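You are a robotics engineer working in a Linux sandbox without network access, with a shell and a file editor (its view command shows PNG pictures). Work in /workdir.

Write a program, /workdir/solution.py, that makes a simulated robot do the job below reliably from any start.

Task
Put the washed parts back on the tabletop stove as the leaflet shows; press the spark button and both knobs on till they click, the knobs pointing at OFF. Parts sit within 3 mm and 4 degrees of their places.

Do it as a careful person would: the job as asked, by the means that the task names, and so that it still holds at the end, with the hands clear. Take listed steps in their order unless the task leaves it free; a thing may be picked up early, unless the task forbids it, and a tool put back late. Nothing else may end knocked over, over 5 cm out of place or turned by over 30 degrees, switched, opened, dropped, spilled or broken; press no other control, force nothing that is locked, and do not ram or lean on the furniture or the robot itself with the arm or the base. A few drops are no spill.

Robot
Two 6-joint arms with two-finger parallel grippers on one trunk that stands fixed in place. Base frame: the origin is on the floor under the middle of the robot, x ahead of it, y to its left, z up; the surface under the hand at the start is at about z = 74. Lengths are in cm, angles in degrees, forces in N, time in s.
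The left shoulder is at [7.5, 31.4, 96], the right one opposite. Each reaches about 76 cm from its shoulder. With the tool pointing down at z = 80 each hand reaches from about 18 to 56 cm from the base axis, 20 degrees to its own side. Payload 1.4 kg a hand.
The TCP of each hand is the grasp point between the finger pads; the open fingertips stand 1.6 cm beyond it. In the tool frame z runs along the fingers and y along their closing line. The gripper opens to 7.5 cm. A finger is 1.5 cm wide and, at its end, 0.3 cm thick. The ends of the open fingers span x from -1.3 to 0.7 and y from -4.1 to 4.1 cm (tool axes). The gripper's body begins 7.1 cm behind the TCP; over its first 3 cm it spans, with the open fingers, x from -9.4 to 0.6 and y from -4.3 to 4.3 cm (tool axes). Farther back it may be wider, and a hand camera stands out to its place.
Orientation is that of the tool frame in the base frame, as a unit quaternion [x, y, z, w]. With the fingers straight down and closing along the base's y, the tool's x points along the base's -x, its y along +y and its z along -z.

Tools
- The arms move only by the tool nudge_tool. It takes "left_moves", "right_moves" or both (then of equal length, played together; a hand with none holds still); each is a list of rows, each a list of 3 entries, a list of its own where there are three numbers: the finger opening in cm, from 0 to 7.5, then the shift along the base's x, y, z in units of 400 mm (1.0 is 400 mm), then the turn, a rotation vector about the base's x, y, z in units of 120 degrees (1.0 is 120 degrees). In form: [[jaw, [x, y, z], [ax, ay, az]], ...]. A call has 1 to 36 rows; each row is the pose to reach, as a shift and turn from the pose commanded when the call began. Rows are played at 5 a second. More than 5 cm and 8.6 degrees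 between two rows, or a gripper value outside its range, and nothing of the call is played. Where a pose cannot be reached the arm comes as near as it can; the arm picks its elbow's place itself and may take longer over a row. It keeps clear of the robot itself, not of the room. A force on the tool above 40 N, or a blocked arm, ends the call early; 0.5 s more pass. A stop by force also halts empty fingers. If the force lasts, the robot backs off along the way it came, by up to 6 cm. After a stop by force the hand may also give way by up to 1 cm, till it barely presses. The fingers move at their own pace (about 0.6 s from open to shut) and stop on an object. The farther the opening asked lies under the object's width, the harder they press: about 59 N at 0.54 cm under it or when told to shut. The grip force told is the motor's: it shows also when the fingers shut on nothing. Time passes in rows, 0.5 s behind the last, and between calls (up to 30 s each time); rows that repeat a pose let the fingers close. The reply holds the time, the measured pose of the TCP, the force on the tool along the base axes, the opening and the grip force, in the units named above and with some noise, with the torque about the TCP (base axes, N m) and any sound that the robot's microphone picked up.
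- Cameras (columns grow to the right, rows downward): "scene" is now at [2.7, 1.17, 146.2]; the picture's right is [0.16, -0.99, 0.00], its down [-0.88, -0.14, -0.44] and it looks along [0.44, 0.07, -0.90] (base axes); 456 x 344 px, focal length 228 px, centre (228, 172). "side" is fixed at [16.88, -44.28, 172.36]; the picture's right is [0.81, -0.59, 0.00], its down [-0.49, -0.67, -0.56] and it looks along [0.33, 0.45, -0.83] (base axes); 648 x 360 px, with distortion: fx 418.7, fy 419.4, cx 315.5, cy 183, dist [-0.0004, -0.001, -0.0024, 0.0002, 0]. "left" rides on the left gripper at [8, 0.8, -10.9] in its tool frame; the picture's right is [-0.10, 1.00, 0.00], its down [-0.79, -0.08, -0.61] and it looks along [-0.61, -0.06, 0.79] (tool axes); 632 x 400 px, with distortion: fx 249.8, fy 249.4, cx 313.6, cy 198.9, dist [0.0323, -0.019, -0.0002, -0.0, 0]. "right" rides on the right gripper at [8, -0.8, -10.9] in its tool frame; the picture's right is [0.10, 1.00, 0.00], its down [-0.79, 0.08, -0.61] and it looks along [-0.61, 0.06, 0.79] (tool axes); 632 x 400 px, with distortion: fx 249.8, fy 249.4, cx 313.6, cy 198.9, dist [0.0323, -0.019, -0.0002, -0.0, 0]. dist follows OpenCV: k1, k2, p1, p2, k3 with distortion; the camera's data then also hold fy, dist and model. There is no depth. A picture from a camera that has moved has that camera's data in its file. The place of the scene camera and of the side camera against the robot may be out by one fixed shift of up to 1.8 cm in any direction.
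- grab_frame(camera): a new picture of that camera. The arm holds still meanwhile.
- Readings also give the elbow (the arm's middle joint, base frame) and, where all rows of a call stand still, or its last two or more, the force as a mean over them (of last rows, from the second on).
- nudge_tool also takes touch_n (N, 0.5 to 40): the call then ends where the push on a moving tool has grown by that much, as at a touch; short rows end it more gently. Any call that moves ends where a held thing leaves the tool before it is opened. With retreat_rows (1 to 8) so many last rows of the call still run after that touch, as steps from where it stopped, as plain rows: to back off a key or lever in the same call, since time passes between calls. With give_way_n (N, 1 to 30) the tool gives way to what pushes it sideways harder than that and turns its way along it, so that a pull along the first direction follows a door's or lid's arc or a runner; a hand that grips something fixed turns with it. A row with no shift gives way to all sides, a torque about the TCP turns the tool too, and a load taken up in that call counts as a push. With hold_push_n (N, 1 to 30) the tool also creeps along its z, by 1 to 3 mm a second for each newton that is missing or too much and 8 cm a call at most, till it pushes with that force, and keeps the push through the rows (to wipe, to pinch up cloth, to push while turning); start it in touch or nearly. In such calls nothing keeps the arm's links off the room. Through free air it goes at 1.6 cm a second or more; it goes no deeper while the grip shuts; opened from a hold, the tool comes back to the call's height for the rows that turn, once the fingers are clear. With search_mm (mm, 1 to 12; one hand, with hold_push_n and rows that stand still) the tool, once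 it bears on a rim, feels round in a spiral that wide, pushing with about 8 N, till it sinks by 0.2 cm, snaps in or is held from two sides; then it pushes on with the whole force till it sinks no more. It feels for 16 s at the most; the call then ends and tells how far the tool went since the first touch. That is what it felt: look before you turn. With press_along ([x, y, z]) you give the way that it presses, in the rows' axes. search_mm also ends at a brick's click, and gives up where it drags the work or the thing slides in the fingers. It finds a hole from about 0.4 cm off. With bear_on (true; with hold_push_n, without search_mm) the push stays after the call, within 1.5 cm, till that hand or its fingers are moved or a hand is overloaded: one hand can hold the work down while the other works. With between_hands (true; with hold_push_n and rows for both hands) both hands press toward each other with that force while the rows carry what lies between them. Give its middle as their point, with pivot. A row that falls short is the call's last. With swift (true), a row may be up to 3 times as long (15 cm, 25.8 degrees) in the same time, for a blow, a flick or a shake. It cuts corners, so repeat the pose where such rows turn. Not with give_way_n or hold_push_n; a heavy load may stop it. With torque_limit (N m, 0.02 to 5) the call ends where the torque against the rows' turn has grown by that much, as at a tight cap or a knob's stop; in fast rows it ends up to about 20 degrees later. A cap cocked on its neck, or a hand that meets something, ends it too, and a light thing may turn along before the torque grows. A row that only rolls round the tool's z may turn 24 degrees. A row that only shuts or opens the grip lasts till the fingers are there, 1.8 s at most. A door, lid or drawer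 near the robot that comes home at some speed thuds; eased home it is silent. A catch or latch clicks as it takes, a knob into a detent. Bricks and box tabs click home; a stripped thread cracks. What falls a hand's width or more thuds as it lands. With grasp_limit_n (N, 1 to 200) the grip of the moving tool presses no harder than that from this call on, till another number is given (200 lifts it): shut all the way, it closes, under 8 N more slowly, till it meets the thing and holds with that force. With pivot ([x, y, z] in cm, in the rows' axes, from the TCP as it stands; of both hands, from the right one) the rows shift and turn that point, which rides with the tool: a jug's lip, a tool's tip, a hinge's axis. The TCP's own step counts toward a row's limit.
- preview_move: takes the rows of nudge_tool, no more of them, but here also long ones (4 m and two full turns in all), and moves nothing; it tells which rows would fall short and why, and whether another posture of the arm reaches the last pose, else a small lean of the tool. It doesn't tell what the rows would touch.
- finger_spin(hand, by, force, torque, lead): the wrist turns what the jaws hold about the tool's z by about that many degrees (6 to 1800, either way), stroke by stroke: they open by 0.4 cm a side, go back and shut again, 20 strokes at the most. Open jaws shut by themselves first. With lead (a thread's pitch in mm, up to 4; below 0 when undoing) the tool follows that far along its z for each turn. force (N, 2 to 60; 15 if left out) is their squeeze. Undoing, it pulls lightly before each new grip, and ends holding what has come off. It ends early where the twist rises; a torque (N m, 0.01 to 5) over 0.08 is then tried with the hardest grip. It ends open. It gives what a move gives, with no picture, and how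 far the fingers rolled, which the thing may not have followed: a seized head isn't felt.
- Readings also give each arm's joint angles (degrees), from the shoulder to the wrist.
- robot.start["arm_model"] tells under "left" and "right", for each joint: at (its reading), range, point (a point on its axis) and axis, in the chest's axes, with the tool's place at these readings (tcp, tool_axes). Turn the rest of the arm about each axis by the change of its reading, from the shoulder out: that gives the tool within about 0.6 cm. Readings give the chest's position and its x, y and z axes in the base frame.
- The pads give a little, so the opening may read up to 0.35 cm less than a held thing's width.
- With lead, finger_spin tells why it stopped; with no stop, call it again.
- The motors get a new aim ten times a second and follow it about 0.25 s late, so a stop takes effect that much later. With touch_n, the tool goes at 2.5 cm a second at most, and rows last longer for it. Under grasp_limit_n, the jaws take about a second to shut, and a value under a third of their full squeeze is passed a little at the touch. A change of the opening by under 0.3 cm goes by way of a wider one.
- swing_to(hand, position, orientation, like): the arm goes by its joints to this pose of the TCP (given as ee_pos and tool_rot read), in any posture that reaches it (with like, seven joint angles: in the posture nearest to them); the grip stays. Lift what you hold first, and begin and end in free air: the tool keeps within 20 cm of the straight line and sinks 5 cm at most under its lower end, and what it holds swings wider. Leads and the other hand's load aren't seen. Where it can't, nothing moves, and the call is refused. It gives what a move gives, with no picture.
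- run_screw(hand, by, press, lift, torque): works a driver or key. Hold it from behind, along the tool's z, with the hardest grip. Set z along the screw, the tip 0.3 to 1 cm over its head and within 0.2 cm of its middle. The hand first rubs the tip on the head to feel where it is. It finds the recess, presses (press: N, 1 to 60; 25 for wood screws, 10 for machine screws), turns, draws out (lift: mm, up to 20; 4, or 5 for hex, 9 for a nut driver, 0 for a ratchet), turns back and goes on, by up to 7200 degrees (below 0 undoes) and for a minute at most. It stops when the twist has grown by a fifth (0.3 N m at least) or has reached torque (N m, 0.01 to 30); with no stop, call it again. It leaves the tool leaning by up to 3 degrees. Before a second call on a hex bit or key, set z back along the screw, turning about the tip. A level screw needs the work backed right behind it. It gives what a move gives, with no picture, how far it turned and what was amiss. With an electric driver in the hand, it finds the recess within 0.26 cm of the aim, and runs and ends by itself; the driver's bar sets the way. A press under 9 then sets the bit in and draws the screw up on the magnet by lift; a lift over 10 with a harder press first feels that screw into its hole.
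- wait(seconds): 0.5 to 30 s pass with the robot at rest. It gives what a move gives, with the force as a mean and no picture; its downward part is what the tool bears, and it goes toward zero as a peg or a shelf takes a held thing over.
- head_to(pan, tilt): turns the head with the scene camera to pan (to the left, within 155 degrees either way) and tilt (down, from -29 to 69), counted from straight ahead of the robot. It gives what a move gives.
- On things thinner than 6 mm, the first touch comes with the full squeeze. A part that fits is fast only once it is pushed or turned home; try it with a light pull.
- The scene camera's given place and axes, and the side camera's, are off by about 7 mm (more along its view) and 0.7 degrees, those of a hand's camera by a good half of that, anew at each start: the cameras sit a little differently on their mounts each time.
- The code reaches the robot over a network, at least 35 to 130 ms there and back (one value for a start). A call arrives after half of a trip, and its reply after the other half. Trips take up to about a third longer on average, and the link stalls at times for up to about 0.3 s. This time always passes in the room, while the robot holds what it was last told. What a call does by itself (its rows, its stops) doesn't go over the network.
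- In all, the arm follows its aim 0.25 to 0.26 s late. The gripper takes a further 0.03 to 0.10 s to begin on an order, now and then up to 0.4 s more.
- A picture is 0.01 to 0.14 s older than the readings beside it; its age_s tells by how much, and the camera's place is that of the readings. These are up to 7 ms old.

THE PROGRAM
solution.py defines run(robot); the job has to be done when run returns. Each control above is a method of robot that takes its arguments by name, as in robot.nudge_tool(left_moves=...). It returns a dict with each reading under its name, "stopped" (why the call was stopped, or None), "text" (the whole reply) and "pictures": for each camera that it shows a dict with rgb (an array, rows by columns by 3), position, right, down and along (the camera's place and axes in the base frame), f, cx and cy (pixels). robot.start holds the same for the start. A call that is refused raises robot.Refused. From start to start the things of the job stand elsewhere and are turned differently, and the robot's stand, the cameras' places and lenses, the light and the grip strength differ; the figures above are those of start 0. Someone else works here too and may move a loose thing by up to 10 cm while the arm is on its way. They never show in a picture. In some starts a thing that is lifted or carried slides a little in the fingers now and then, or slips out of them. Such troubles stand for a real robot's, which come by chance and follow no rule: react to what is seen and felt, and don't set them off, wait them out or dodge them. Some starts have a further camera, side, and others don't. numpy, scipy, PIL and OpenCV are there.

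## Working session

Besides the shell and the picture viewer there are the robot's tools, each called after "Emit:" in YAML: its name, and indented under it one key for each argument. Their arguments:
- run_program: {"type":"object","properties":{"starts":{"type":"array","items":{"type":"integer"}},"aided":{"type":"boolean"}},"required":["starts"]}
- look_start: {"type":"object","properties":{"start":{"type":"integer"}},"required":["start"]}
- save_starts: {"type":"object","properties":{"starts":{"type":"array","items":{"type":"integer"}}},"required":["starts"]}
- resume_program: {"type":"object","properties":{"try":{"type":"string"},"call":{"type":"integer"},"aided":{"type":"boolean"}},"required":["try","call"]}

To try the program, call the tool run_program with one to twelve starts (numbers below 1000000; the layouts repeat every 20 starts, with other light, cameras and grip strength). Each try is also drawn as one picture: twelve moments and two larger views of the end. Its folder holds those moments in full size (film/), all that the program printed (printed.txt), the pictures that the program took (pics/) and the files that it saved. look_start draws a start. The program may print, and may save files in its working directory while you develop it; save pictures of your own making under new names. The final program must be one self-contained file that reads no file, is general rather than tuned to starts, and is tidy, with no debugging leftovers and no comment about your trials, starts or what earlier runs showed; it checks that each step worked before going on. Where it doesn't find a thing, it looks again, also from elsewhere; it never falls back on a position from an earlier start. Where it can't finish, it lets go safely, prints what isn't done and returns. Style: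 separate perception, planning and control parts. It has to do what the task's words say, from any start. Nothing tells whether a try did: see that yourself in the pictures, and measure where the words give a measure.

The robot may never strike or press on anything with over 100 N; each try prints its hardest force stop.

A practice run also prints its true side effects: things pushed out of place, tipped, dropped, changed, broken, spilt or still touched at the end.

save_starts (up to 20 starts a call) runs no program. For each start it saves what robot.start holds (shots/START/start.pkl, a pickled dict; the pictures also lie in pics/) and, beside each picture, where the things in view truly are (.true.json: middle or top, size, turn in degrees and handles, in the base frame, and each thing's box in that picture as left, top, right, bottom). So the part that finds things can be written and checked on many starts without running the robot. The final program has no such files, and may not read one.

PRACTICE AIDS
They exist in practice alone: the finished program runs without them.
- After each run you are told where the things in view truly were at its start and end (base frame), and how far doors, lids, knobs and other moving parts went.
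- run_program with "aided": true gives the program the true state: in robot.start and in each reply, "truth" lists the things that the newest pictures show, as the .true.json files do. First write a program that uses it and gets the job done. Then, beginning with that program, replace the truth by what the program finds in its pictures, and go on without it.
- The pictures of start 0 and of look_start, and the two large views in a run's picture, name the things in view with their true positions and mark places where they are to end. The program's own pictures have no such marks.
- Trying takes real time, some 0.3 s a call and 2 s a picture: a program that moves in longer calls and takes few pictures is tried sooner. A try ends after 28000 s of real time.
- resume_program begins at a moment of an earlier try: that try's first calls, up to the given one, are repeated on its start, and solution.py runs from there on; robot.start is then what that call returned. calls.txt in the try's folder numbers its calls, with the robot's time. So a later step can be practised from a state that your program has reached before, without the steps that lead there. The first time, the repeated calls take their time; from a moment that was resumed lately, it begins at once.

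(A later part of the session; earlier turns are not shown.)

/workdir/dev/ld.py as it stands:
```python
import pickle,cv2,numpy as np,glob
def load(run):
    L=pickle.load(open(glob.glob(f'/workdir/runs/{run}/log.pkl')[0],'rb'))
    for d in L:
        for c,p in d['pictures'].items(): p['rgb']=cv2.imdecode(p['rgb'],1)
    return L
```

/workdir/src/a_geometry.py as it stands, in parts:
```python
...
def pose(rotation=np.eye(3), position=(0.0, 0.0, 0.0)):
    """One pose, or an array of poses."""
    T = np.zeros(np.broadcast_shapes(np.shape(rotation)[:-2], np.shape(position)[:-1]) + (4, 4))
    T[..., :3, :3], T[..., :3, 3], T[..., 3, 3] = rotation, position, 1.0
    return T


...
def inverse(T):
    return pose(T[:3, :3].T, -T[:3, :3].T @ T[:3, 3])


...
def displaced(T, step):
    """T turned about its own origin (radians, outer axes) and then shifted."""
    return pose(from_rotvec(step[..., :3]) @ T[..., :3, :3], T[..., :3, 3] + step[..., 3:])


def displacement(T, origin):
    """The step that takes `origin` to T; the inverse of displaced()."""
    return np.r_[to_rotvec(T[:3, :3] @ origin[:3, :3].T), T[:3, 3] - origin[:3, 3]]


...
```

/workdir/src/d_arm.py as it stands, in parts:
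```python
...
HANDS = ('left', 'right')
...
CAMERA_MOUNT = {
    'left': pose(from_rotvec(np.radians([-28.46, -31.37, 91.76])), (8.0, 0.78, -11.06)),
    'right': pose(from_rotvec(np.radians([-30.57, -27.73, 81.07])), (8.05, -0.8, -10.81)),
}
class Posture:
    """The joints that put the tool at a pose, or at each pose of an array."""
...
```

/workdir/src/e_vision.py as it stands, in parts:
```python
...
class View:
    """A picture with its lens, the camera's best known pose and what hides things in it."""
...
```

View /workdir/runs/005_start14/film.png

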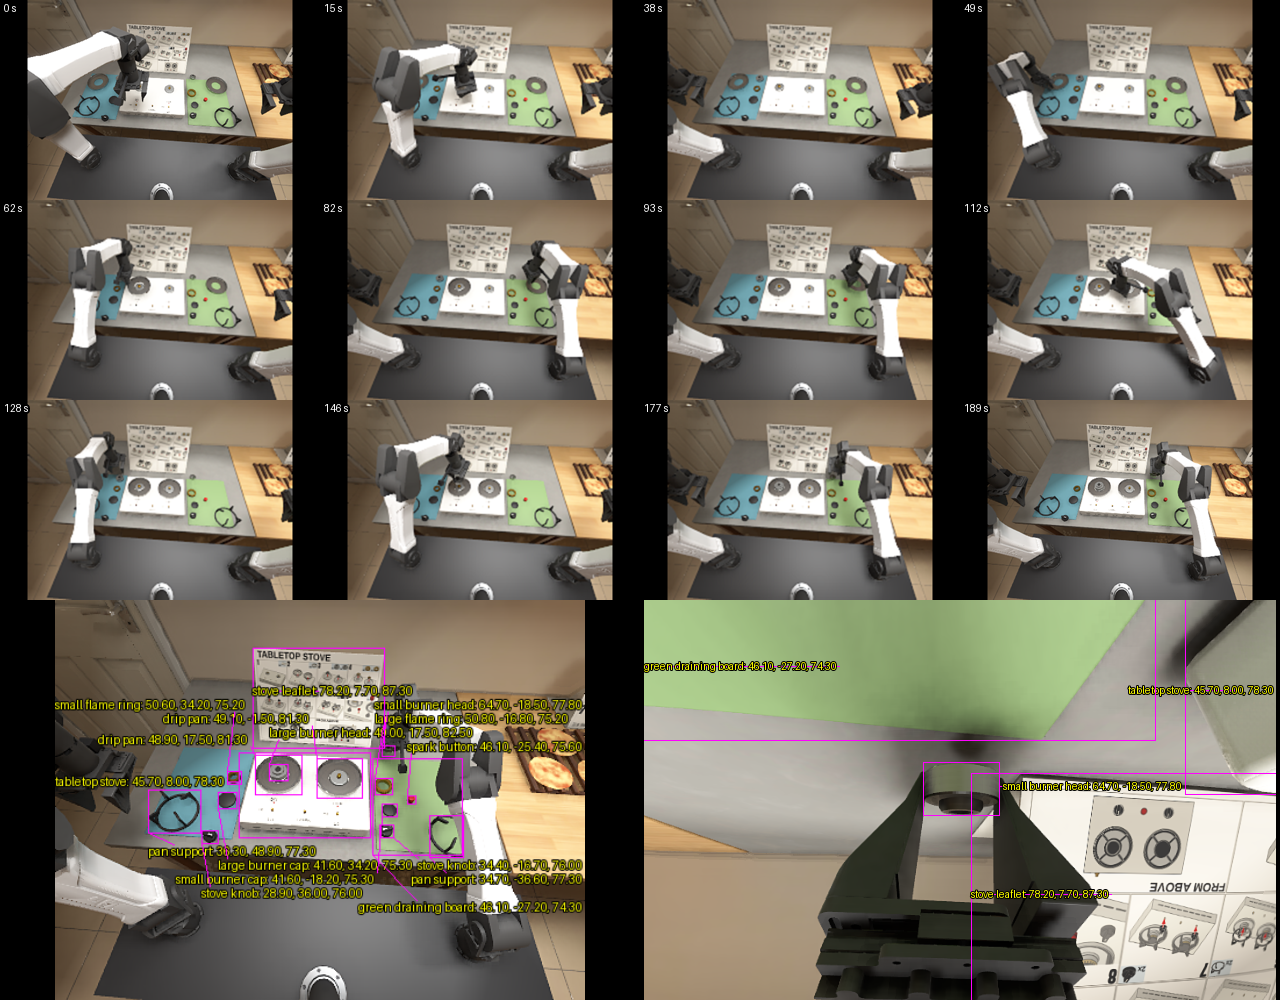

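```bash
cd /workdir && cat > dev/c1.py <<'E'
exec(open('/workdir/dev/ba.py').read())
def reading(d,h): return pose(Rotation.from_quat(d[h+'_tool_rot']).as_matrix(),d[h+'_ee_pos'])
def fmt(d): return '[%5.2f %5.2f %5.2f | %5.2f %5.2f %5.2f]'%(*np.degrees(d[:3]),*d[3:])
L=load(sys.argv[1]); last={h:reading(L[0],h) for h in HANDS}; lastc=dict(last)
np.set_printoptions(precision=2,suppress=True,formatter={'float':lambda x:'%6.2f'%x})
for k,d in enumerate(L):
    if d['tag']=='grab_frame':
        continue
    if d['tag']!='nudge_tool': continue
    h='left' if 'left_moves' in d['kw'] else 'right'; r=d['kw'][h+'_moves'][-1]; cmd=np.r_[np.radians(np.array(r[2])*120),np.array(r[1])*40]
    now=reading(d,h); J=lambda T:Posture(h,T).joints
    if int(sys.argv[2])<=k<=int(sys.argv[3]):
        big=np.linalg.norm(cmd[3:])>1
        print(k,h[0],len(d['kw'][h+'_moves']),'cmd',fmt(cmd) if not big else ' '*43,'miss',fmt(displacement(now,displaced(last[h],cmd))),'dq cmd',np.clip(J(displaced(last[h],cmd))-J(last[h]),-9,9),'got',np.clip(J(now)-J(last[h]),-9,9) if not big else J(now)-J(displaced(last[h],cmd)))
    for hh in HANDS: last[hh]=reading(d,hh)
E
python3 dev/c1.py 005_start14 20 125
```

```text
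20 l 13 cmd                                             miss [ 0.21 -0.18  0.00 |  0.01  0.10  0.04] dq cmd [ -8.06   9.00  -9.00  -4.81   0.44  -9.00] got [  0.06  -0.22   0.29  -0.34   0.09   0.07]
22 l 4 cmd                                             miss [ 0.01  0.51 -0.15 | -0.04 -0.08 -0.03] dq cmd [ -0.29   1.64   4.87  -6.59  -0.17  -0.35] got [ -0.15   0.49  -0.86   0.81   0.26  -0.00]
24 l 1 cmd [ 0.13 -0.48  0.01 |  0.10  0.11 -0.63] miss [-0.06 -0.03  0.08 |  0.04  0.02 -0.01] dq cmd [  0.09   0.18   1.04  -1.70  -0.13   0.08] got [  0.12   0.34   0.75  -1.58  -0.19   0.03]
25 l 3 cmd                                             miss [ 0.04 -0.18  0.15 | -0.09 -0.01  0.14] dq cmd [  0.03   0.71   1.42  -2.08  -0.05   0.11] got [  0.07  -0.71   1.09  -0.55  -0.06  -0.09]
27 l 1 cmd [-0.07  0.06 -0.05 |  0.04  0.11 -0.13] miss [ 0.10  0.10  0.05 |  0.04 -0.05 -0.10] dq cmd [  0.09   0.58  -0.84   0.35  -0.04   0.13] got [ -0.02   0.74  -0.92   0.31   0.10  -0.02]
28 l 1 cmd [-0.09  0.10 -0.14 | -0.07  0.03  0.08] miss [ 0.22 -0.29  0.14 |  0.05  0.04 -0.03] dq cmd [  0.06   0.00  -0.17   0.29  -0.03   0.21] got [  0.07  -0.34   0.53  -0.42   0.02   0.07]
29 l 1 cmd [-0.17  0.22 -0.11 | -0.03  0.00  0.08] miss [-0.16  0.25  0.21 | -0.02  0.03 -0.04] dq cmd [  0.03   0.28  -0.71   0.70  -0.04   0.14] got [  0.08   0.76  -1.52   1.33  -0.05  -0.02]
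30 l 3 cmd [ 0.00  0.00  0.00 |  0.00  0.00  0.00] miss [-0.00  0.00 -0.41 |  0.03 -0.02  0.02] dq cmd [  0.00   0.00   0.00   0.00   0.00   0.00] got [ -0.06   0.12  -0.28   0.16  -0.00   0.35]
31 l 3 cmd                                             miss [-0.19  0.28  0.00 | -0.26 -0.12 -0.33] dq cmd [ -0.01  -1.62  -2.57   4.18  -0.00  -0.01] got [  0.03  -0.36   1.50  -0.81  -0.03   0.03]
33 l 13 cmd                                             miss [ 0.10 -0.18  0.28 |  0.23  0.16  0.30] dq cmd [ -9.00  -9.00   7.70   7.20  -0.54   9.00] got [  0.21   0.45  -1.52   0.91   0.12  -0.07]
35 l 3 cmd                                             miss [ 0.02 -0.00 -0.41 |  0.04  0.08 -0.09] dq cmd [ -0.37   0.37   9.00  -9.00   0.06  -1.02] got [  0.05   0.14  -0.05  -0.09   0.02   0.47]
36 l 1 cmd [ 0.01  0.08  0.39 | -0.01 -0.08  0.04] miss [-0.01  0.04 -0.16 |  0.06  0.04  0.06] dq cmd [ -0.07   0.09  -0.23   0.22   0.00  -0.45] got [ -0.02   0.24  -0.66   0.53  -0.01  -0.24]
37 l 1 cmd [ 0.01 -0.01  0.16 | -0.07 -0.04 -0.06] miss [ 0.11  0.12  0.30 | -0.10  0.02 -0.12] dq cmd [ -0.05  -0.16   0.44  -0.29   0.01  -0.21] got [ -0.04  -0.24   0.87  -0.50   0.10  -0.50]
38 l 1 cmd [-0.08 -0.21 -0.30 |  0.13 -0.01  0.16] miss [ 0.07 -0.14  0.18 |  0.00 -0.03  0.00] dq cmd [ -0.01   0.02  -0.44   0.20  -0.05   0.29] got [ -0.05  -0.12  -0.21  -0.01   0.04   0.06]
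40 l 1 cmd [-0.18  0.04 -0.03 | -0.08 -0.09  0.08] miss [ 0.18 -0.04  0.03 |  0.02  0.01 -0.03] dq cmd [ -0.05  -0.22   0.23   0.01  -0.19  -0.03] got [ -0.10  -0.17   0.19  -0.02   0.00  -0.10]
41 l 1 cmd [-0.27  0.06 -0.16 |  0.03 -0.01  0.06] miss [-0.19 -0.17 -0.07 | -0.02 -0.07  0.03] dq cmd [  0.08   0.10  -0.31   0.24  -0.28   0.24] got [  0.04  -0.18   0.11  -0.09  -0.44   0.27]
42 l 1 cmd [ 0.14  0.18  0.07 |  0.02  0.07 -0.03] miss [-0.25  0.17  0.05 |  0.05  0.06  0.06] dq cmd [  0.06   0.29  -0.42   0.33   0.11  -0.01] got [  0.23   0.55  -1.01   0.79  -0.15   0.11]
43 l 1 cmd [ 0.26 -0.06  0.05 | -0.07  0.03 -0.12] miss [ 0.20  0.17 -0.17 | -0.09 -0.02 -0.04] dq cmd [ -0.07  -0.18   0.60  -0.45   0.27  -0.12] got [ -0.18  -0.18   0.72  -0.38   0.44  -0.06]
45 l 1 cmd [-0.07 -0.32  0.13 |  0.08  0.01  0.08] miss [-0.05 -0.14 -0.01 |  0.08  0.02  0.04] dq cmd [  0.05  -0.22   0.15  -0.26  -0.03  -0.08] got [  0.09  -0.20   0.00  -0.27  -0.07  -0.02]
47 l 5 cmd                                             miss [-0.00 -0.15 -0.15 | -0.00 -0.01  0.03] dq cmd [  0.02   0.48   2.23  -2.68  -0.00  -0.14] got [ -0.03  -0.20   0.26  -0.21   0.02   0.13]
49 l 3 cmd [ 0.00  0.00  0.00 |  0.00  0.00  0.00] miss [-0.11  0.23  0.11 | -0.18  0.01 -0.11] dq cmd [  0.00   0.00   0.00   0.00   0.00   0.00] got [  0.05  -0.16   0.60  -0.22  -0.14  -0.07]
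50 l 4 cmd                                             miss [-0.00 -0.00 -0.11 |  0.11 -0.05 -0.01] dq cmd [  0.03  -2.00  -8.98   9.00   0.00   0.03] got [ -0.05   0.38  -0.64   0.27  -0.00   0.06]
52 l 15 cmd                                             miss [-0.21 -0.01  0.36 | -0.09 -0.15  0.13] dq cmd [  9.00  -9.00   9.00   3.22   0.58   9.00] got [  0.02  -0.19  -0.09   0.41  -0.17  -0.35]
53 r 3 cmd [ 0.00  0.00  0.00 |  0.00  0.00  0.00] miss [ 0.00  0.00  0.00 | -0.11  0.03 -0.03] dq cmd [  0.00   0.00   0.00   0.00   0.00   0.00] got [ -0.08  -0.23   0.32  -0.09   0.00  -0.08]
54 r 17 cmd                                             miss [-0.33 -0.49 -0.24 |  0.14  0.16  0.19] dq cmd [  9.00   9.00  -9.00  -7.26   2.41   9.00] got [  0.27  -0.24   0.01  -0.24  -0.41   0.48]
56 r 4 cmd                                             miss [-0.13  0.34 -0.02 | -0.10 -0.10  0.07] dq cmd [ -0.28   0.80   6.70  -7.48   0.21  -0.65] got [ -0.07   0.14  -0.40   0.61  -0.10  -0.06]
58 r 1 cmd [ 0.21 -0.36 -0.08 |  0.14 -0.05 -0.76] miss [ 0.24  0.47 -0.04 | -0.07 -0.00 -0.14] dq cmd [ -0.13   0.39   0.93  -1.70   0.19  -0.04] got [ -0.22   0.99   0.11  -1.01   0.46  -0.06]
59 r 1 cmd [-0.21 -0.38 -0.01 | -0.01 -0.05  0.12] miss [ 0.18  0.02 -0.11 | -0.06 -0.03 -0.18] dq cmd [  0.02  -0.74   1.18  -0.80  -0.23   0.01] got [ -0.07  -0.84   1.77  -1.29  -0.05   0.04]
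60 r 1 cmd [-0.20 -0.06  0.10 |  0.08  0.03  0.20] miss [-0.21 -0.27  0.23 |  0.07  0.05  0.02] dq cmd [  0.10   0.08  -0.62   0.49  -0.20  -0.03] got [  0.24  -0.09  -0.33   0.12  -0.42  -0.14]
61 r 1 cmd [ 0.12  0.29 -0.12 | -0.09  0.02 -0.02] miss [-0.01 -0.26  0.13 |  0.07 -0.02  0.04] dq cmd [ -0.02   0.16  -0.26   0.37   0.13   0.11] got [ -0.04  -0.06   0.07   0.01   0.12  -0.03]
62 r 3 cmd                                             miss [-0.08  0.32  0.26 |  0.06  0.05  0.14] dq cmd [ -0.00   1.11   0.71  -1.57   0.06   0.15] got [  0.08   0.67  -1.63   1.29  -0.04  -0.18]
64 r 1 cmd [ 0.22 -0.38 -0.44 |  0.05  0.17 -0.13] miss [ 0.03 -0.15  0.11 | -0.07 -0.10 -0.04] dq cmd [  0.09  -0.28   0.81  -0.93   0.15   0.55] got [ -0.01  -0.80   1.93  -1.68   0.19   0.34]
65 r 3 cmd [ 0.00  0.00  0.00 |  0.00  0.00  0.00] miss [-0.02  0.12 -0.25 |  0.08  0.01  0.03] dq cmd [  0.00   0.00   0.00   0.00   0.00   0.00] got [ -0.00   0.49  -1.04   0.66  -0.03   0.24]
66 r 3 cmd                                             miss [ 0.07  0.25 -0.11 | -0.19  0.08 -0.37] dq cmd [ -0.01  -1.64  -2.51   4.15   0.00  -0.01] got [  0.08  -0.12   1.10  -0.74   0.06   0.19]
68 r 14 cmd                                             miss [ 0.44  0.29 -0.39 | -0.05 -0.08  0.25] dq cmd [  9.00  -7.69  -6.97   9.00   0.56  -4.62] got [ -0.23  -0.43   0.21   0.13   0.50   0.21]
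70 r 3 cmd                                             miss [-0.03  0.20  0.21 | -0.09 -0.01 -0.06] dq cmd [  0.31  -3.73   9.00  -9.00  -0.97  -3.62] got [  0.03   0.02   0.09   0.06   0.13  -0.17]
71 r 1 cmd [-0.01 -0.17 -0.24 |  0.05 -0.07  0.05] miss [ 0.05 -0.09  0.23 | -0.02  0.02 -0.09] dq cmd [ -0.07  -0.18   0.21  -0.16  -0.13   0.16] got [ -0.02  -0.30   0.65  -0.56  -0.14  -0.02]
72 r 1 cmd [-0.05  0.09 -0.24 |  0.03 -0.02  0.09] miss [ 0.06 -0.07 -0.17 |  0.09  0.09  0.11] dq cmd [ -0.06   0.13  -0.44   0.40   0.00   0.18] got [ -0.06   0.39  -1.17   0.78  -0.01   0.35]
73 r 1 cmd [-0.09  0.10  0.13 | -0.09 -0.12 -0.14] miss [-0.08 -0.08 -0.04 | -0.06  0.02 -0.10] dq cmd [ -0.03  -0.23   0.75  -0.37   0.02  -0.16] got [  0.07  -0.29   1.11  -0.69  -0.11  -0.03]
75 r 1 cmd [ 0.17  0.15 -3.75 |  0.11  0.57  0.40] miss [ 0.15 -0.15  0.45 |  0.01  0.00  0.10] dq cmd [  0.16   1.66  -4.02   2.28  -0.16   3.91] got [  0.16   1.32  -3.63   2.02  -0.10   3.47]
76 r 1 cmd [-0.21  0.33 -0.49 | -0.10 -0.15 -0.20] miss [-0.10  0.16  0.02 |  0.14 -0.01  0.08] dq cmd [ -0.09   0.08   0.33  -0.02   0.03   0.40] got [ -0.22   0.65  -0.91   0.83   0.08   0.25]
77 r 1 cmd [ 0.11 -0.15 -0.13 | -0.09 -0.05 -0.08] miss [-0.17  0.26 -0.28 | -0.09 -0.08 -0.26] dq cmd [  0.02  -0.57   1.23  -0.85  -0.03   0.15] got [ -0.00  -0.42   1.56  -1.04  -0.00   0.41]
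78 r 1 cmd [ 0.20 -0.30  0.28 |  0.11  0.09  0.29] miss [ 0.06 -0.09 -0.13 | -0.03  0.04 -0.01] dq cmd [  0.02  -0.17  -0.36   0.18  -0.03  -0.26] got [  0.08  -0.27  -0.15  -0.03  -0.06  -0.08]
80 r 1 cmd [ 0.04 -0.06  0.25 |  0.02  0.18  0.04] miss [ 0.02 -0.04 -0.25 |  0.01  0.06  0.20] dq cmd [  0.15   0.31  -0.66   0.29   0.00  -0.10] got [  0.19   0.37  -1.25   0.76  -0.04   0.19]
81 r 1 cmd [-0.15  0.23  0.29 | -0.11 -0.20 -0.25] miss [-0.15 -0.02  0.12 | -0.06 -0.07 -0.14] dq cmd [ -0.08  -0.28   1.11  -0.55   0.07  -0.37] got [ -0.05  -0.42   1.71  -0.92  -0.04  -0.47]
82 r 1 cmd [ 0.19 -0.02 -0.12 |  0.08  0.08  0.17] miss [ 0.04 -0.10  0.02 |  0.13 -0.03  0.12] dq cmd [ -0.05   0.12  -0.62   0.36   0.11   0.08] got [ -0.15   0.19  -1.03   0.60   0.09  -0.05]
83 r 1 cmd [-0.06  0.15 -0.07 | -0.12 -0.01 -0.15] miss [-0.10 -0.12  0.16 | -0.00  0.00 -0.01] dq cmd [  0.06  -0.04   0.42  -0.22   0.04   0.13] got [  0.12  -0.08   0.54  -0.32  -0.11   0.02]
85 r 5 cmd                                             miss [ 0.04 -0.02  0.26 |  0.02  0.02  0.19] dq cmd [  0.12   0.90   1.09  -2.09   0.05   0.23] got [  0.01  -0.07  -0.30   0.34   0.04  -0.25]
87 r 3 cmd [ 0.00  0.00  0.00 |  0.00  0.00  0.00] miss [ 0.01  0.02 -0.41 | -0.03  0.00 -0.20] dq cmd [  0.00   0.00   0.00   0.00   0.00   0.00] got [ -0.00   0.06   0.35  -0.41  -0.02   0.41]
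88 r 4 cmd                                             miss [ 0.35 -0.31 -0.00 |  0.12  0.10  0.09] dq cmd [ -0.05  -0.74  -9.00   9.00   0.00  -0.05] got [ -0.02  -0.17   0.08  -0.38   0.05  -0.02]
90 r 20 cmd                                             miss [-0.04  0.12  0.20 |  0.01 -0.11  0.05] dq cmd [ -9.00  -9.00   9.00   0.40  -2.19  -7.13] got [ -0.12   0.18  -0.27   0.18  -0.08  -0.32]
91 r 2 cmd                                             miss [-0.09  0.08 -0.27 | -0.00  0.01  0.02] dq cmd [ -9.00   3.30  -5.54   2.66  -0.18  -3.44] got [  0.05   0.02  -0.05   0.04  -0.13   0.32]
92 l 3 cmd [ 0.00  0.00  0.00 |  0.00  0.00  0.00] miss [ 0.00  0.00  0.00 | -0.07  0.00 -0.01] dq cmd [  0.00   0.00   0.00   0.00   0.00   0.00] got [  0.08  -0.12   0.15  -0.03  -0.00   0.08]
93 l 17 cmd                                             miss [-0.22 -0.12 -0.25 |  0.22  0.06  0.04] dq cmd [ -9.00   9.00  -9.00  -9.00  -1.24  -9.00] got [  0.12   1.01  -2.07   0.96  -0.32   0.30]
95 l 2 cmd                                             miss [-0.06  0.42  0.10 | -0.09 -0.04 -0.11] dq cmd [ -0.05  -0.70   7.56  -6.92  -0.09   0.16] got [ -0.03   0.44  -0.65   0.63   0.01  -0.13]
97 l 1 cmd [ 0.05 -0.54  0.15 |  0.17 -0.03 -0.39] miss [ 0.04  0.07 -0.02 |  0.04  0.03  0.17] dq cmd [ -0.06  -0.06   1.08  -1.55   0.07  -0.19] got [ -0.04   0.15   0.26  -0.88   0.10  -0.14]
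98 l 1 cmd [ 0.03 -0.12 -0.02 |  0.02 -0.05 -0.18] miss [-0.02  0.12 -0.09 | -0.01 -0.02 -0.00] dq cmd [ -0.06  -0.05   0.51  -0.59   0.03  -0.03] got [ -0.08   0.11   0.19  -0.30   0.01   0.04]
99 l 5 cmd                                             miss [-0.02 -0.37 -0.08 | -0.02  0.02  0.00] dq cmd [  0.00   1.14   2.73  -3.95   0.03  -0.07] got [  0.04  -0.66   1.34  -1.04  -0.08   0.10]
101 l 1 cmd [ 0.07  0.53 -0.38 | -0.11 -0.03 -0.10] miss [-0.07 -0.19  0.38 |  0.04  0.03  0.00] dq cmd [ -0.06   0.49  -0.80   0.84   0.01   0.34] got [ -0.00   0.35  -0.51   0.49   0.03   0.00]
102 l 1 cmd [ 0.12  0.18 -0.45 |  0.04 -0.02  0.04] miss [-0.07  0.40  0.11 | -0.09  0.03 -0.16] dq cmd [ -0.06   0.41  -0.92   0.69   0.03   0.41] got [ -0.01   0.86  -1.49   1.22   0.00   0.34]
103 l 1 cmd [ 0.07 -0.39 -0.14 |  0.09 -0.03  0.15] miss [ 0.31  0.03 -0.16 | -0.01 -0.07 -0.02] dq cmd [ -0.05  -0.45   0.59  -0.53   0.02   0.09] got [ -0.23  -0.46   0.65  -0.58   0.32   0.16]
104 l 1 cmd [-0.26 -0.20  0.16 |  0.07  0.07  0.13] miss [-0.12 -0.37  0.02 |  0.10 -0.02  0.14] dq cmd [  0.16  -0.08  -0.11   0.02  -0.27  -0.07] got [  0.17  -0.40   0.22  -0.36  -0.40  -0.12]
105 l 3 cmd [ 0.00  0.00  0.00 |  0.00  0.00  0.00] miss [ 0.02  0.45 -0.11 | -0.11  0.00 -0.12] dq cmd [  0.00   0.00   0.00   0.00   0.00   0.00] got [ -0.01   0.40  -0.57   0.62   0.02   0.12]
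106 l 3 cmd                                             miss [ 0.00  0.11  0.00 | -0.05  0.03 -0.18] dq cmd [  0.01  -1.39  -2.98   4.37  -0.00   0.01] got [  0.03   0.07   0.25  -0.21   0.00   0.03]
108 l 10 cmd                                             miss [-0.07 -0.03  0.01 |  0.01  0.06  0.15] dq cmd [ -9.00  -9.00   9.00  -2.89   0.18  -1.88] got [  0.10  -0.13  -0.13   0.21  -0.08   0.07]
110 l 2 cmd                                             miss [-0.31 -0.30  0.09 | -0.07 -0.12  0.17] dq cmd [ -0.02   1.80   5.77  -7.66   0.25   0.02] got [ -0.09  -0.53   0.52  -0.36  -0.15  -0.24]
111 l 1 cmd [ 0.33  0.23 -0.08 |  0.17  0.05 -0.19] miss [ 0.05 -0.07  0.13 |  0.06 -0.01 -0.07] dq cmd [  0.03   0.75  -0.83   0.39   0.21   0.18] got [  0.01   0.88  -0.88   0.27   0.31   0.06]
112 l 1 cmd [-0.02  0.13 -0.12 | -0.09  0.03  0.05] miss [-0.08  0.00  0.10 |  0.03  0.00 -0.08] dq cmd [  0.03  -0.13   0.09   0.16  -0.09   0.13] got [  0.06  -0.04   0.12   0.02  -0.14   0.04]
113 l 1 cmd [ 0.05 -0.02 -0.08 | -0.01  0.02  0.09] miss [ 0.02  0.12 -0.26 |  0.01  0.10  0.08] dq cmd [ -0.00  -0.11  -0.04   0.14   0.03   0.09] got [  0.14  -0.08  -0.28   0.49  -0.10   0.47]
115 l 1 cmd [-0.13 -0.12  0.32 | -0.10 -0.11 -0.07] miss [ 0.22  0.22  0.03 | -0.02  0.01  0.01] dq cmd [ -0.14  -0.24   0.59  -0.51   0.03  -0.46] got [ -0.19  -0.05   0.21  -0.05   0.20  -0.50]
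116 l 1 cmd [-0.19 -0.35 -0.13 |  0.12 -0.10  0.05] miss [ 0.16  0.01 -0.09 |  0.05  0.01 -0.02] dq cmd [ -0.04  -0.08   0.05  -0.35  -0.10   0.06] got [ -0.07   0.09  -0.20  -0.23   0.03   0.16]
117 l 1 cmd [-0.13  0.03  0.05 | -0.07 -0.01 -0.01] miss [ 0.13 -0.03 -0.05 | -0.04 -0.05 -0.01] dq cmd [  0.02  -0.15   0.27  -0.13  -0.12  -0.07] got [ -0.11  -0.19   0.36  -0.17   0.03  -0.11]
118 l 1 cmd [-0.16 -0.04  0.08 |  0.06  0.05  0.06] miss [-0.12 -0.02  0.12 | -0.07  0.06 -0.21] dq cmd [  0.13  -0.01  -0.11   0.04  -0.15   0.02] got [  0.23  -0.12   0.57  -0.59  -0.24  -0.04]
120 l 6 cmd                                             miss [-0.10 -0.14  0.02 |  0.03 -0.03  0.27] dq cmd [ -0.03   1.20   1.79  -2.83   0.06   0.01] got [ -0.01  -0.27  -0.18   0.29  -0.05  -0.04]
122 l 3 cmd [ 0.00  0.00  0.00 |  0.00  0.00  0.00] miss [ 0.02 -0.00 -0.11 |  0.13 -0.05 -0.05] dq cmd [  0.00   0.00   0.00   0.00   0.00   0.00] got [ -0.02   0.34  -0.46   0.12  -0.01   0.09]
123 l 4 cmd                                             miss [ 0.00  0.11  0.11 | -0.04  0.00 -0.13] dq cmd [  0.06  -2.98  -7.89   9.00  -0.02   0.06] got [  0.00   0.07   0.17  -0.13   0.00  -0.11]
125 l 17 cmd                                             miss [-0.28 -0.43 -0.02 |  0.09 -0.06  0.17] dq cmd [  9.00  -9.00   9.00   9.00   1.57   9.00] got [  0.08  -0.07  -0.38   0.28  -0.49   0.10]
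```

```bash
cd /workdir && cat > dev/c2.py <<'E'
exec(open('/workdir/dev/ba.py').read())
def reading(d,h): return pose(Rotation.from_quat(d[h+'_tool_rot']).as_matrix(),d[h+'_ee_pos'])
def fmt(d): return '[%5.2f %5.2f %5.2f | %5.2f %5.2f %5.2f]'%(*np.degrees(d[:3]),*d[3:])
L=load('005_start14')
for k in range(17,56):
    d=L[k]
    if 'right_ee_pos' in d: print(k,d['t'],d['right_ee_pos'],d['right_tool_rot'],d['right_joint angles'])
M={h:inverse(reading(L[0],h))@View(L[0]['pictures'][h]).stated for h in HANDS}
for k,d in enumerate(L[:100]):
    if d['tag']=='grab_frame':
        h=d['kw']['camera']; j=max(i for i in range(k) if h+'_ee_pos' in L[i])
        print(k,h,fmt(displacement(View(d['pictures'][h]).stated@inverse(CAMERA_MOUNT[h]),reading(L[j],h))),d['pictures'][h].get('age_s'))
print(L[44].keys(),L[44]['text'][:600])
E
python3 dev/c2.py
```

```text
17 37.5 [26.23, -43.5, 97.75] [-0.091, 0.996, -0.008, 0.002] [-27.0, 0.2, 0.0, 104.9, 74.1, 90.7, -37.3]
18 38.5 [24.97, -48.02, 98.81] [0.003, 1.0, -0.009, -0.005] [-37.0, 4.9, 0.0, 97.7, 77.3, 91.1, -36.8]
19 40.0 [24.96, -48.07, 98.84] [0.003, 1.0, -0.009, -0.004] [-37.1, 4.9, 0.0, 97.7, 77.2, 91.1, -36.8]
20 43.3 [24.97, -48.07, 98.84] [0.003, 1.0, -0.01, -0.004] [-37.1, 4.9, 0.0, 97.7, 77.2, 91.2, -36.8]
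22 45.2 [24.97, -48.07, 98.84] [0.003, 1.0, -0.01, -0.005] [-37.1, 4.9, 0.0, 97.7, 77.2, 91.2, -36.8]
24 46.5 [24.97, -48.07, 98.84] [0.003, 1.0, -0.009, -0.004] [-37.1, 4.9, 0.0, 97.7, 77.2, 91.2, -36.8]
25 47.7 [24.97, -48.08, 98.84] [0.003, 1.0, -0.009, -0.004] [-37.1, 4.9, 0.0, 97.7, 77.2, 91.2, -36.8]
27 48.9 [24.97, -48.08, 98.84] [0.003, 1.0, -0.009, -0.004] [-37.1, 4.9, 0.0, 97.7, 77.2, 91.2, -36.8]
28 49.6 [24.97, -48.08, 98.84] [0.003, 1.0, -0.009, -0.004] [-37.1, 4.9, 0.0, 97.7, 77.2, 91.2, -36.8]
29 50.4 [24.98, -48.08, 98.84] [0.003, 1.0, -0.009, -0.004] [-37.1, 4.9, 0.0, 97.7, 77.2, 91.2, -36.8]
30 51.7 [24.98, -48.08, 98.84] [0.003, 1.0, -0.009, -0.004] [-37.1, 4.9, 0.0, 97.7, 77.2, 91.2, -36.8]
31 52.9 [24.98, -48.08, 98.84] [0.003, 1.0, -0.009, -0.004] [-37.1, 4.9, 0.0, 97.7, 77.2, 91.2, -36.8]
33 56.6 [24.97, -48.09, 98.84] [0.003, 1.0, -0.009, -0.004] [-37.2, 4.9, 0.0, 97.7, 77.2, 91.2, -36.8]
35 58.3 [24.98, -48.08, 98.84] [0.003, 1.0, -0.009, -0.004] [-37.1, 4.9, 0.0, 97.7, 77.2, 91.2, -36.8]
36 59.1 [24.98, -48.08, 98.84] [0.003, 1.0, -0.009, -0.004] [-37.1, 4.9, 0.0, 97.7, 77.2, 91.2, -36.8]
37 60.0 [24.98, -48.08, 98.84] [0.003, 1.0, -0.009, -0.004] [-37.1, 4.9, 0.0, 97.7, 77.2, 91.2, -36.8]
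38 60.9 [24.98, -48.08, 98.84] [0.003, 1.0, -0.009, -0.004] [-37.1, 4.9, 0.0, 97.7, 77.2, 91.2, -36.8]
40 62.3 [24.98, -48.08, 98.84] [0.003, 1.0, -0.009, -0.004] [-37.1, 4.9, 0.0, 97.7, 77.2, 91.2, -36.8]
41 63.1 [24.98, -48.08, 98.84] [0.003, 1.0, -0.009, -0.004] [-37.1, 4.9, 0.0, 97.7, 77.2, 91.2, -36.8]
42 63.9 [24.98, -48.08, 98.84] [0.003, 1.0, -0.009, -0.004] [-37.1, 4.9, 0.0, 97.7, 77.2, 91.2, -36.8]
43 64.7 [24.98, -48.08, 98.84] [0.003, 1.0, -0.009, -0.004] [-37.1, 4.9, 0.0, 97.7, 77.2, 91.2, -36.8]
45 66.3 [24.98, -48.08, 98.84] [0.003, 1.0, -0.009, -0.004] [-37.1, 4.9, 0.0, 97.7, 77.2, 91.2, -36.8]
47 69.0 [24.98, -48.08, 98.84] [0.003, 1.0, -0.009, -0.004] [-37.1, 4.9, 0.0, 97.7, 77.2, 91.2, -36.8]
49 70.4 [24.98, -48.08, 98.84] [0.003, 1.0, -0.009, -0.005] [-37.1, 4.9, 0.0, 97.7, 77.2, 91.2, -36.8]
50 71.7 [24.98, -48.08, 98.84] [0.003, 1.0, -0.009, -0.005] [-37.1, 4.9, 0.0, 97.7, 77.2, 91.2, -36.8]
52 76.3 [24.98, -48.08, 98.84] [0.003, 1.0, -0.009, -0.005] [-37.1, 4.9, 0.0, 97.7, 77.2, 91.2, -36.8]
53 77.7 [24.87, -48.05, 98.81] [0.003, 1.0, -0.009, -0.005] [-37.3, 4.8, 0.0, 97.9, 77.2, 91.1, -36.8]
54 81.7 [55.34, -27.78, 82.16] [-0.227, 0.973, 0.0, 0.047] [4.2, 65.6, 0.0, 39.1, 70.1, 89.1, -22.1]
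1 left [-0.09  0.00  0.15 | -0.03 -0.04  0.01] 0.03
2 right [-0.08  0.07  0.08 |  0.10 -0.03 -0.02] 0.033
5 left [-0.16 -0.02  0.12 |  0.04 -0.07  0.05] 0.031
7 left [-0.09  0.09 -0.01 | -0.03 -0.05 -0.04] 0.028
9 left [-0.09  0.12  0.09 |  0.00 -0.01  0.03] 0.035
12 right [-0.16  0.09 -0.06 |  0.04 -0.08 -0.01] 0.024
14 right [-0.18  0.10  0.01 | -0.03 -0.09 -0.04] 0.028
16 right [-0.14  0.04  0.04 |  0.04 -0.11 -0.03] 0.051
21 left [-0.08  0.08  0.01 | -0.00 -0.08  0.01] 0.039
23 left [-0.11 -0.08  0.09 |  0.02 -0.08 -0.01] 0.046
26 left [-0.02  0.11  0.04 |  0.00 -0.08 -0.02] 0.04
32 left [-0.09  0.08  0.10 | -0.02 -0.05 -0.00] 0.04
34 left [-0.10  0.10  0.10 | -0.01 -0.06 -0.03] 0.03
39 left [-0.19  0.11  0.02 |  0.00 -0.03 -0.01] 0.024
44 left [-0.19  0.03  0.14 | -0.01 -0.07 -0.00] 0.034
46 left [-0.16  0.17  0.06 | -0.02 -0.05 -0.04] 0.047
48 left [-0.12  0.15  0.07 | -0.05 -0.05  0.00] 0.047
51 left [-0.15  0.06  0.10 | -0.00 -0.06 -0.01] 0.038
55 right [-0.05  0.15  0.06 |  0.10 -0.08 -0.03] 0.041
57 right [-0.07  0.08  0.03 |  0.04 -0.03 -0.02] 0.031
63 right [-0.12 -0.01  0.01 |  0.05 -0.09 -0.03] 0.034
67 right [-0.08  0.10  0.04 |  0.05 -0.05 -0.03] 0.031
69 right [-0.07  0.03 -0.05 |  0.07 -0.04 -0.03] 0.021
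74 right [-0.10  0.10 -0.07 |  0.04 -0.11 -0.08] 0.052
79 right [-0.17  0.09  0.03 |  0.03 -0.09 -0.03] 0.022
84 right [-0.05  0.13  0.07 | -0.00 -0.04 -0.03] 0.042
86 right [-0.16  0.11  0.02 |  0.04 -0.07 -0.04] 0.026
89 right [-0.11  0.04  0.04 |  0.02 -0.07 -0.01] 0.036
94 left [-0.05  0.10  0.01 |  0.03 -0.05  0.02] 0.034
96 left [-0.07  0.00  0.06 |  0.00 -0.07 -0.03] 0.017
dict_keys(['stopped', 'text', 'taken', 'truth', 'pictures', 'tag', 'kw']) taken
```

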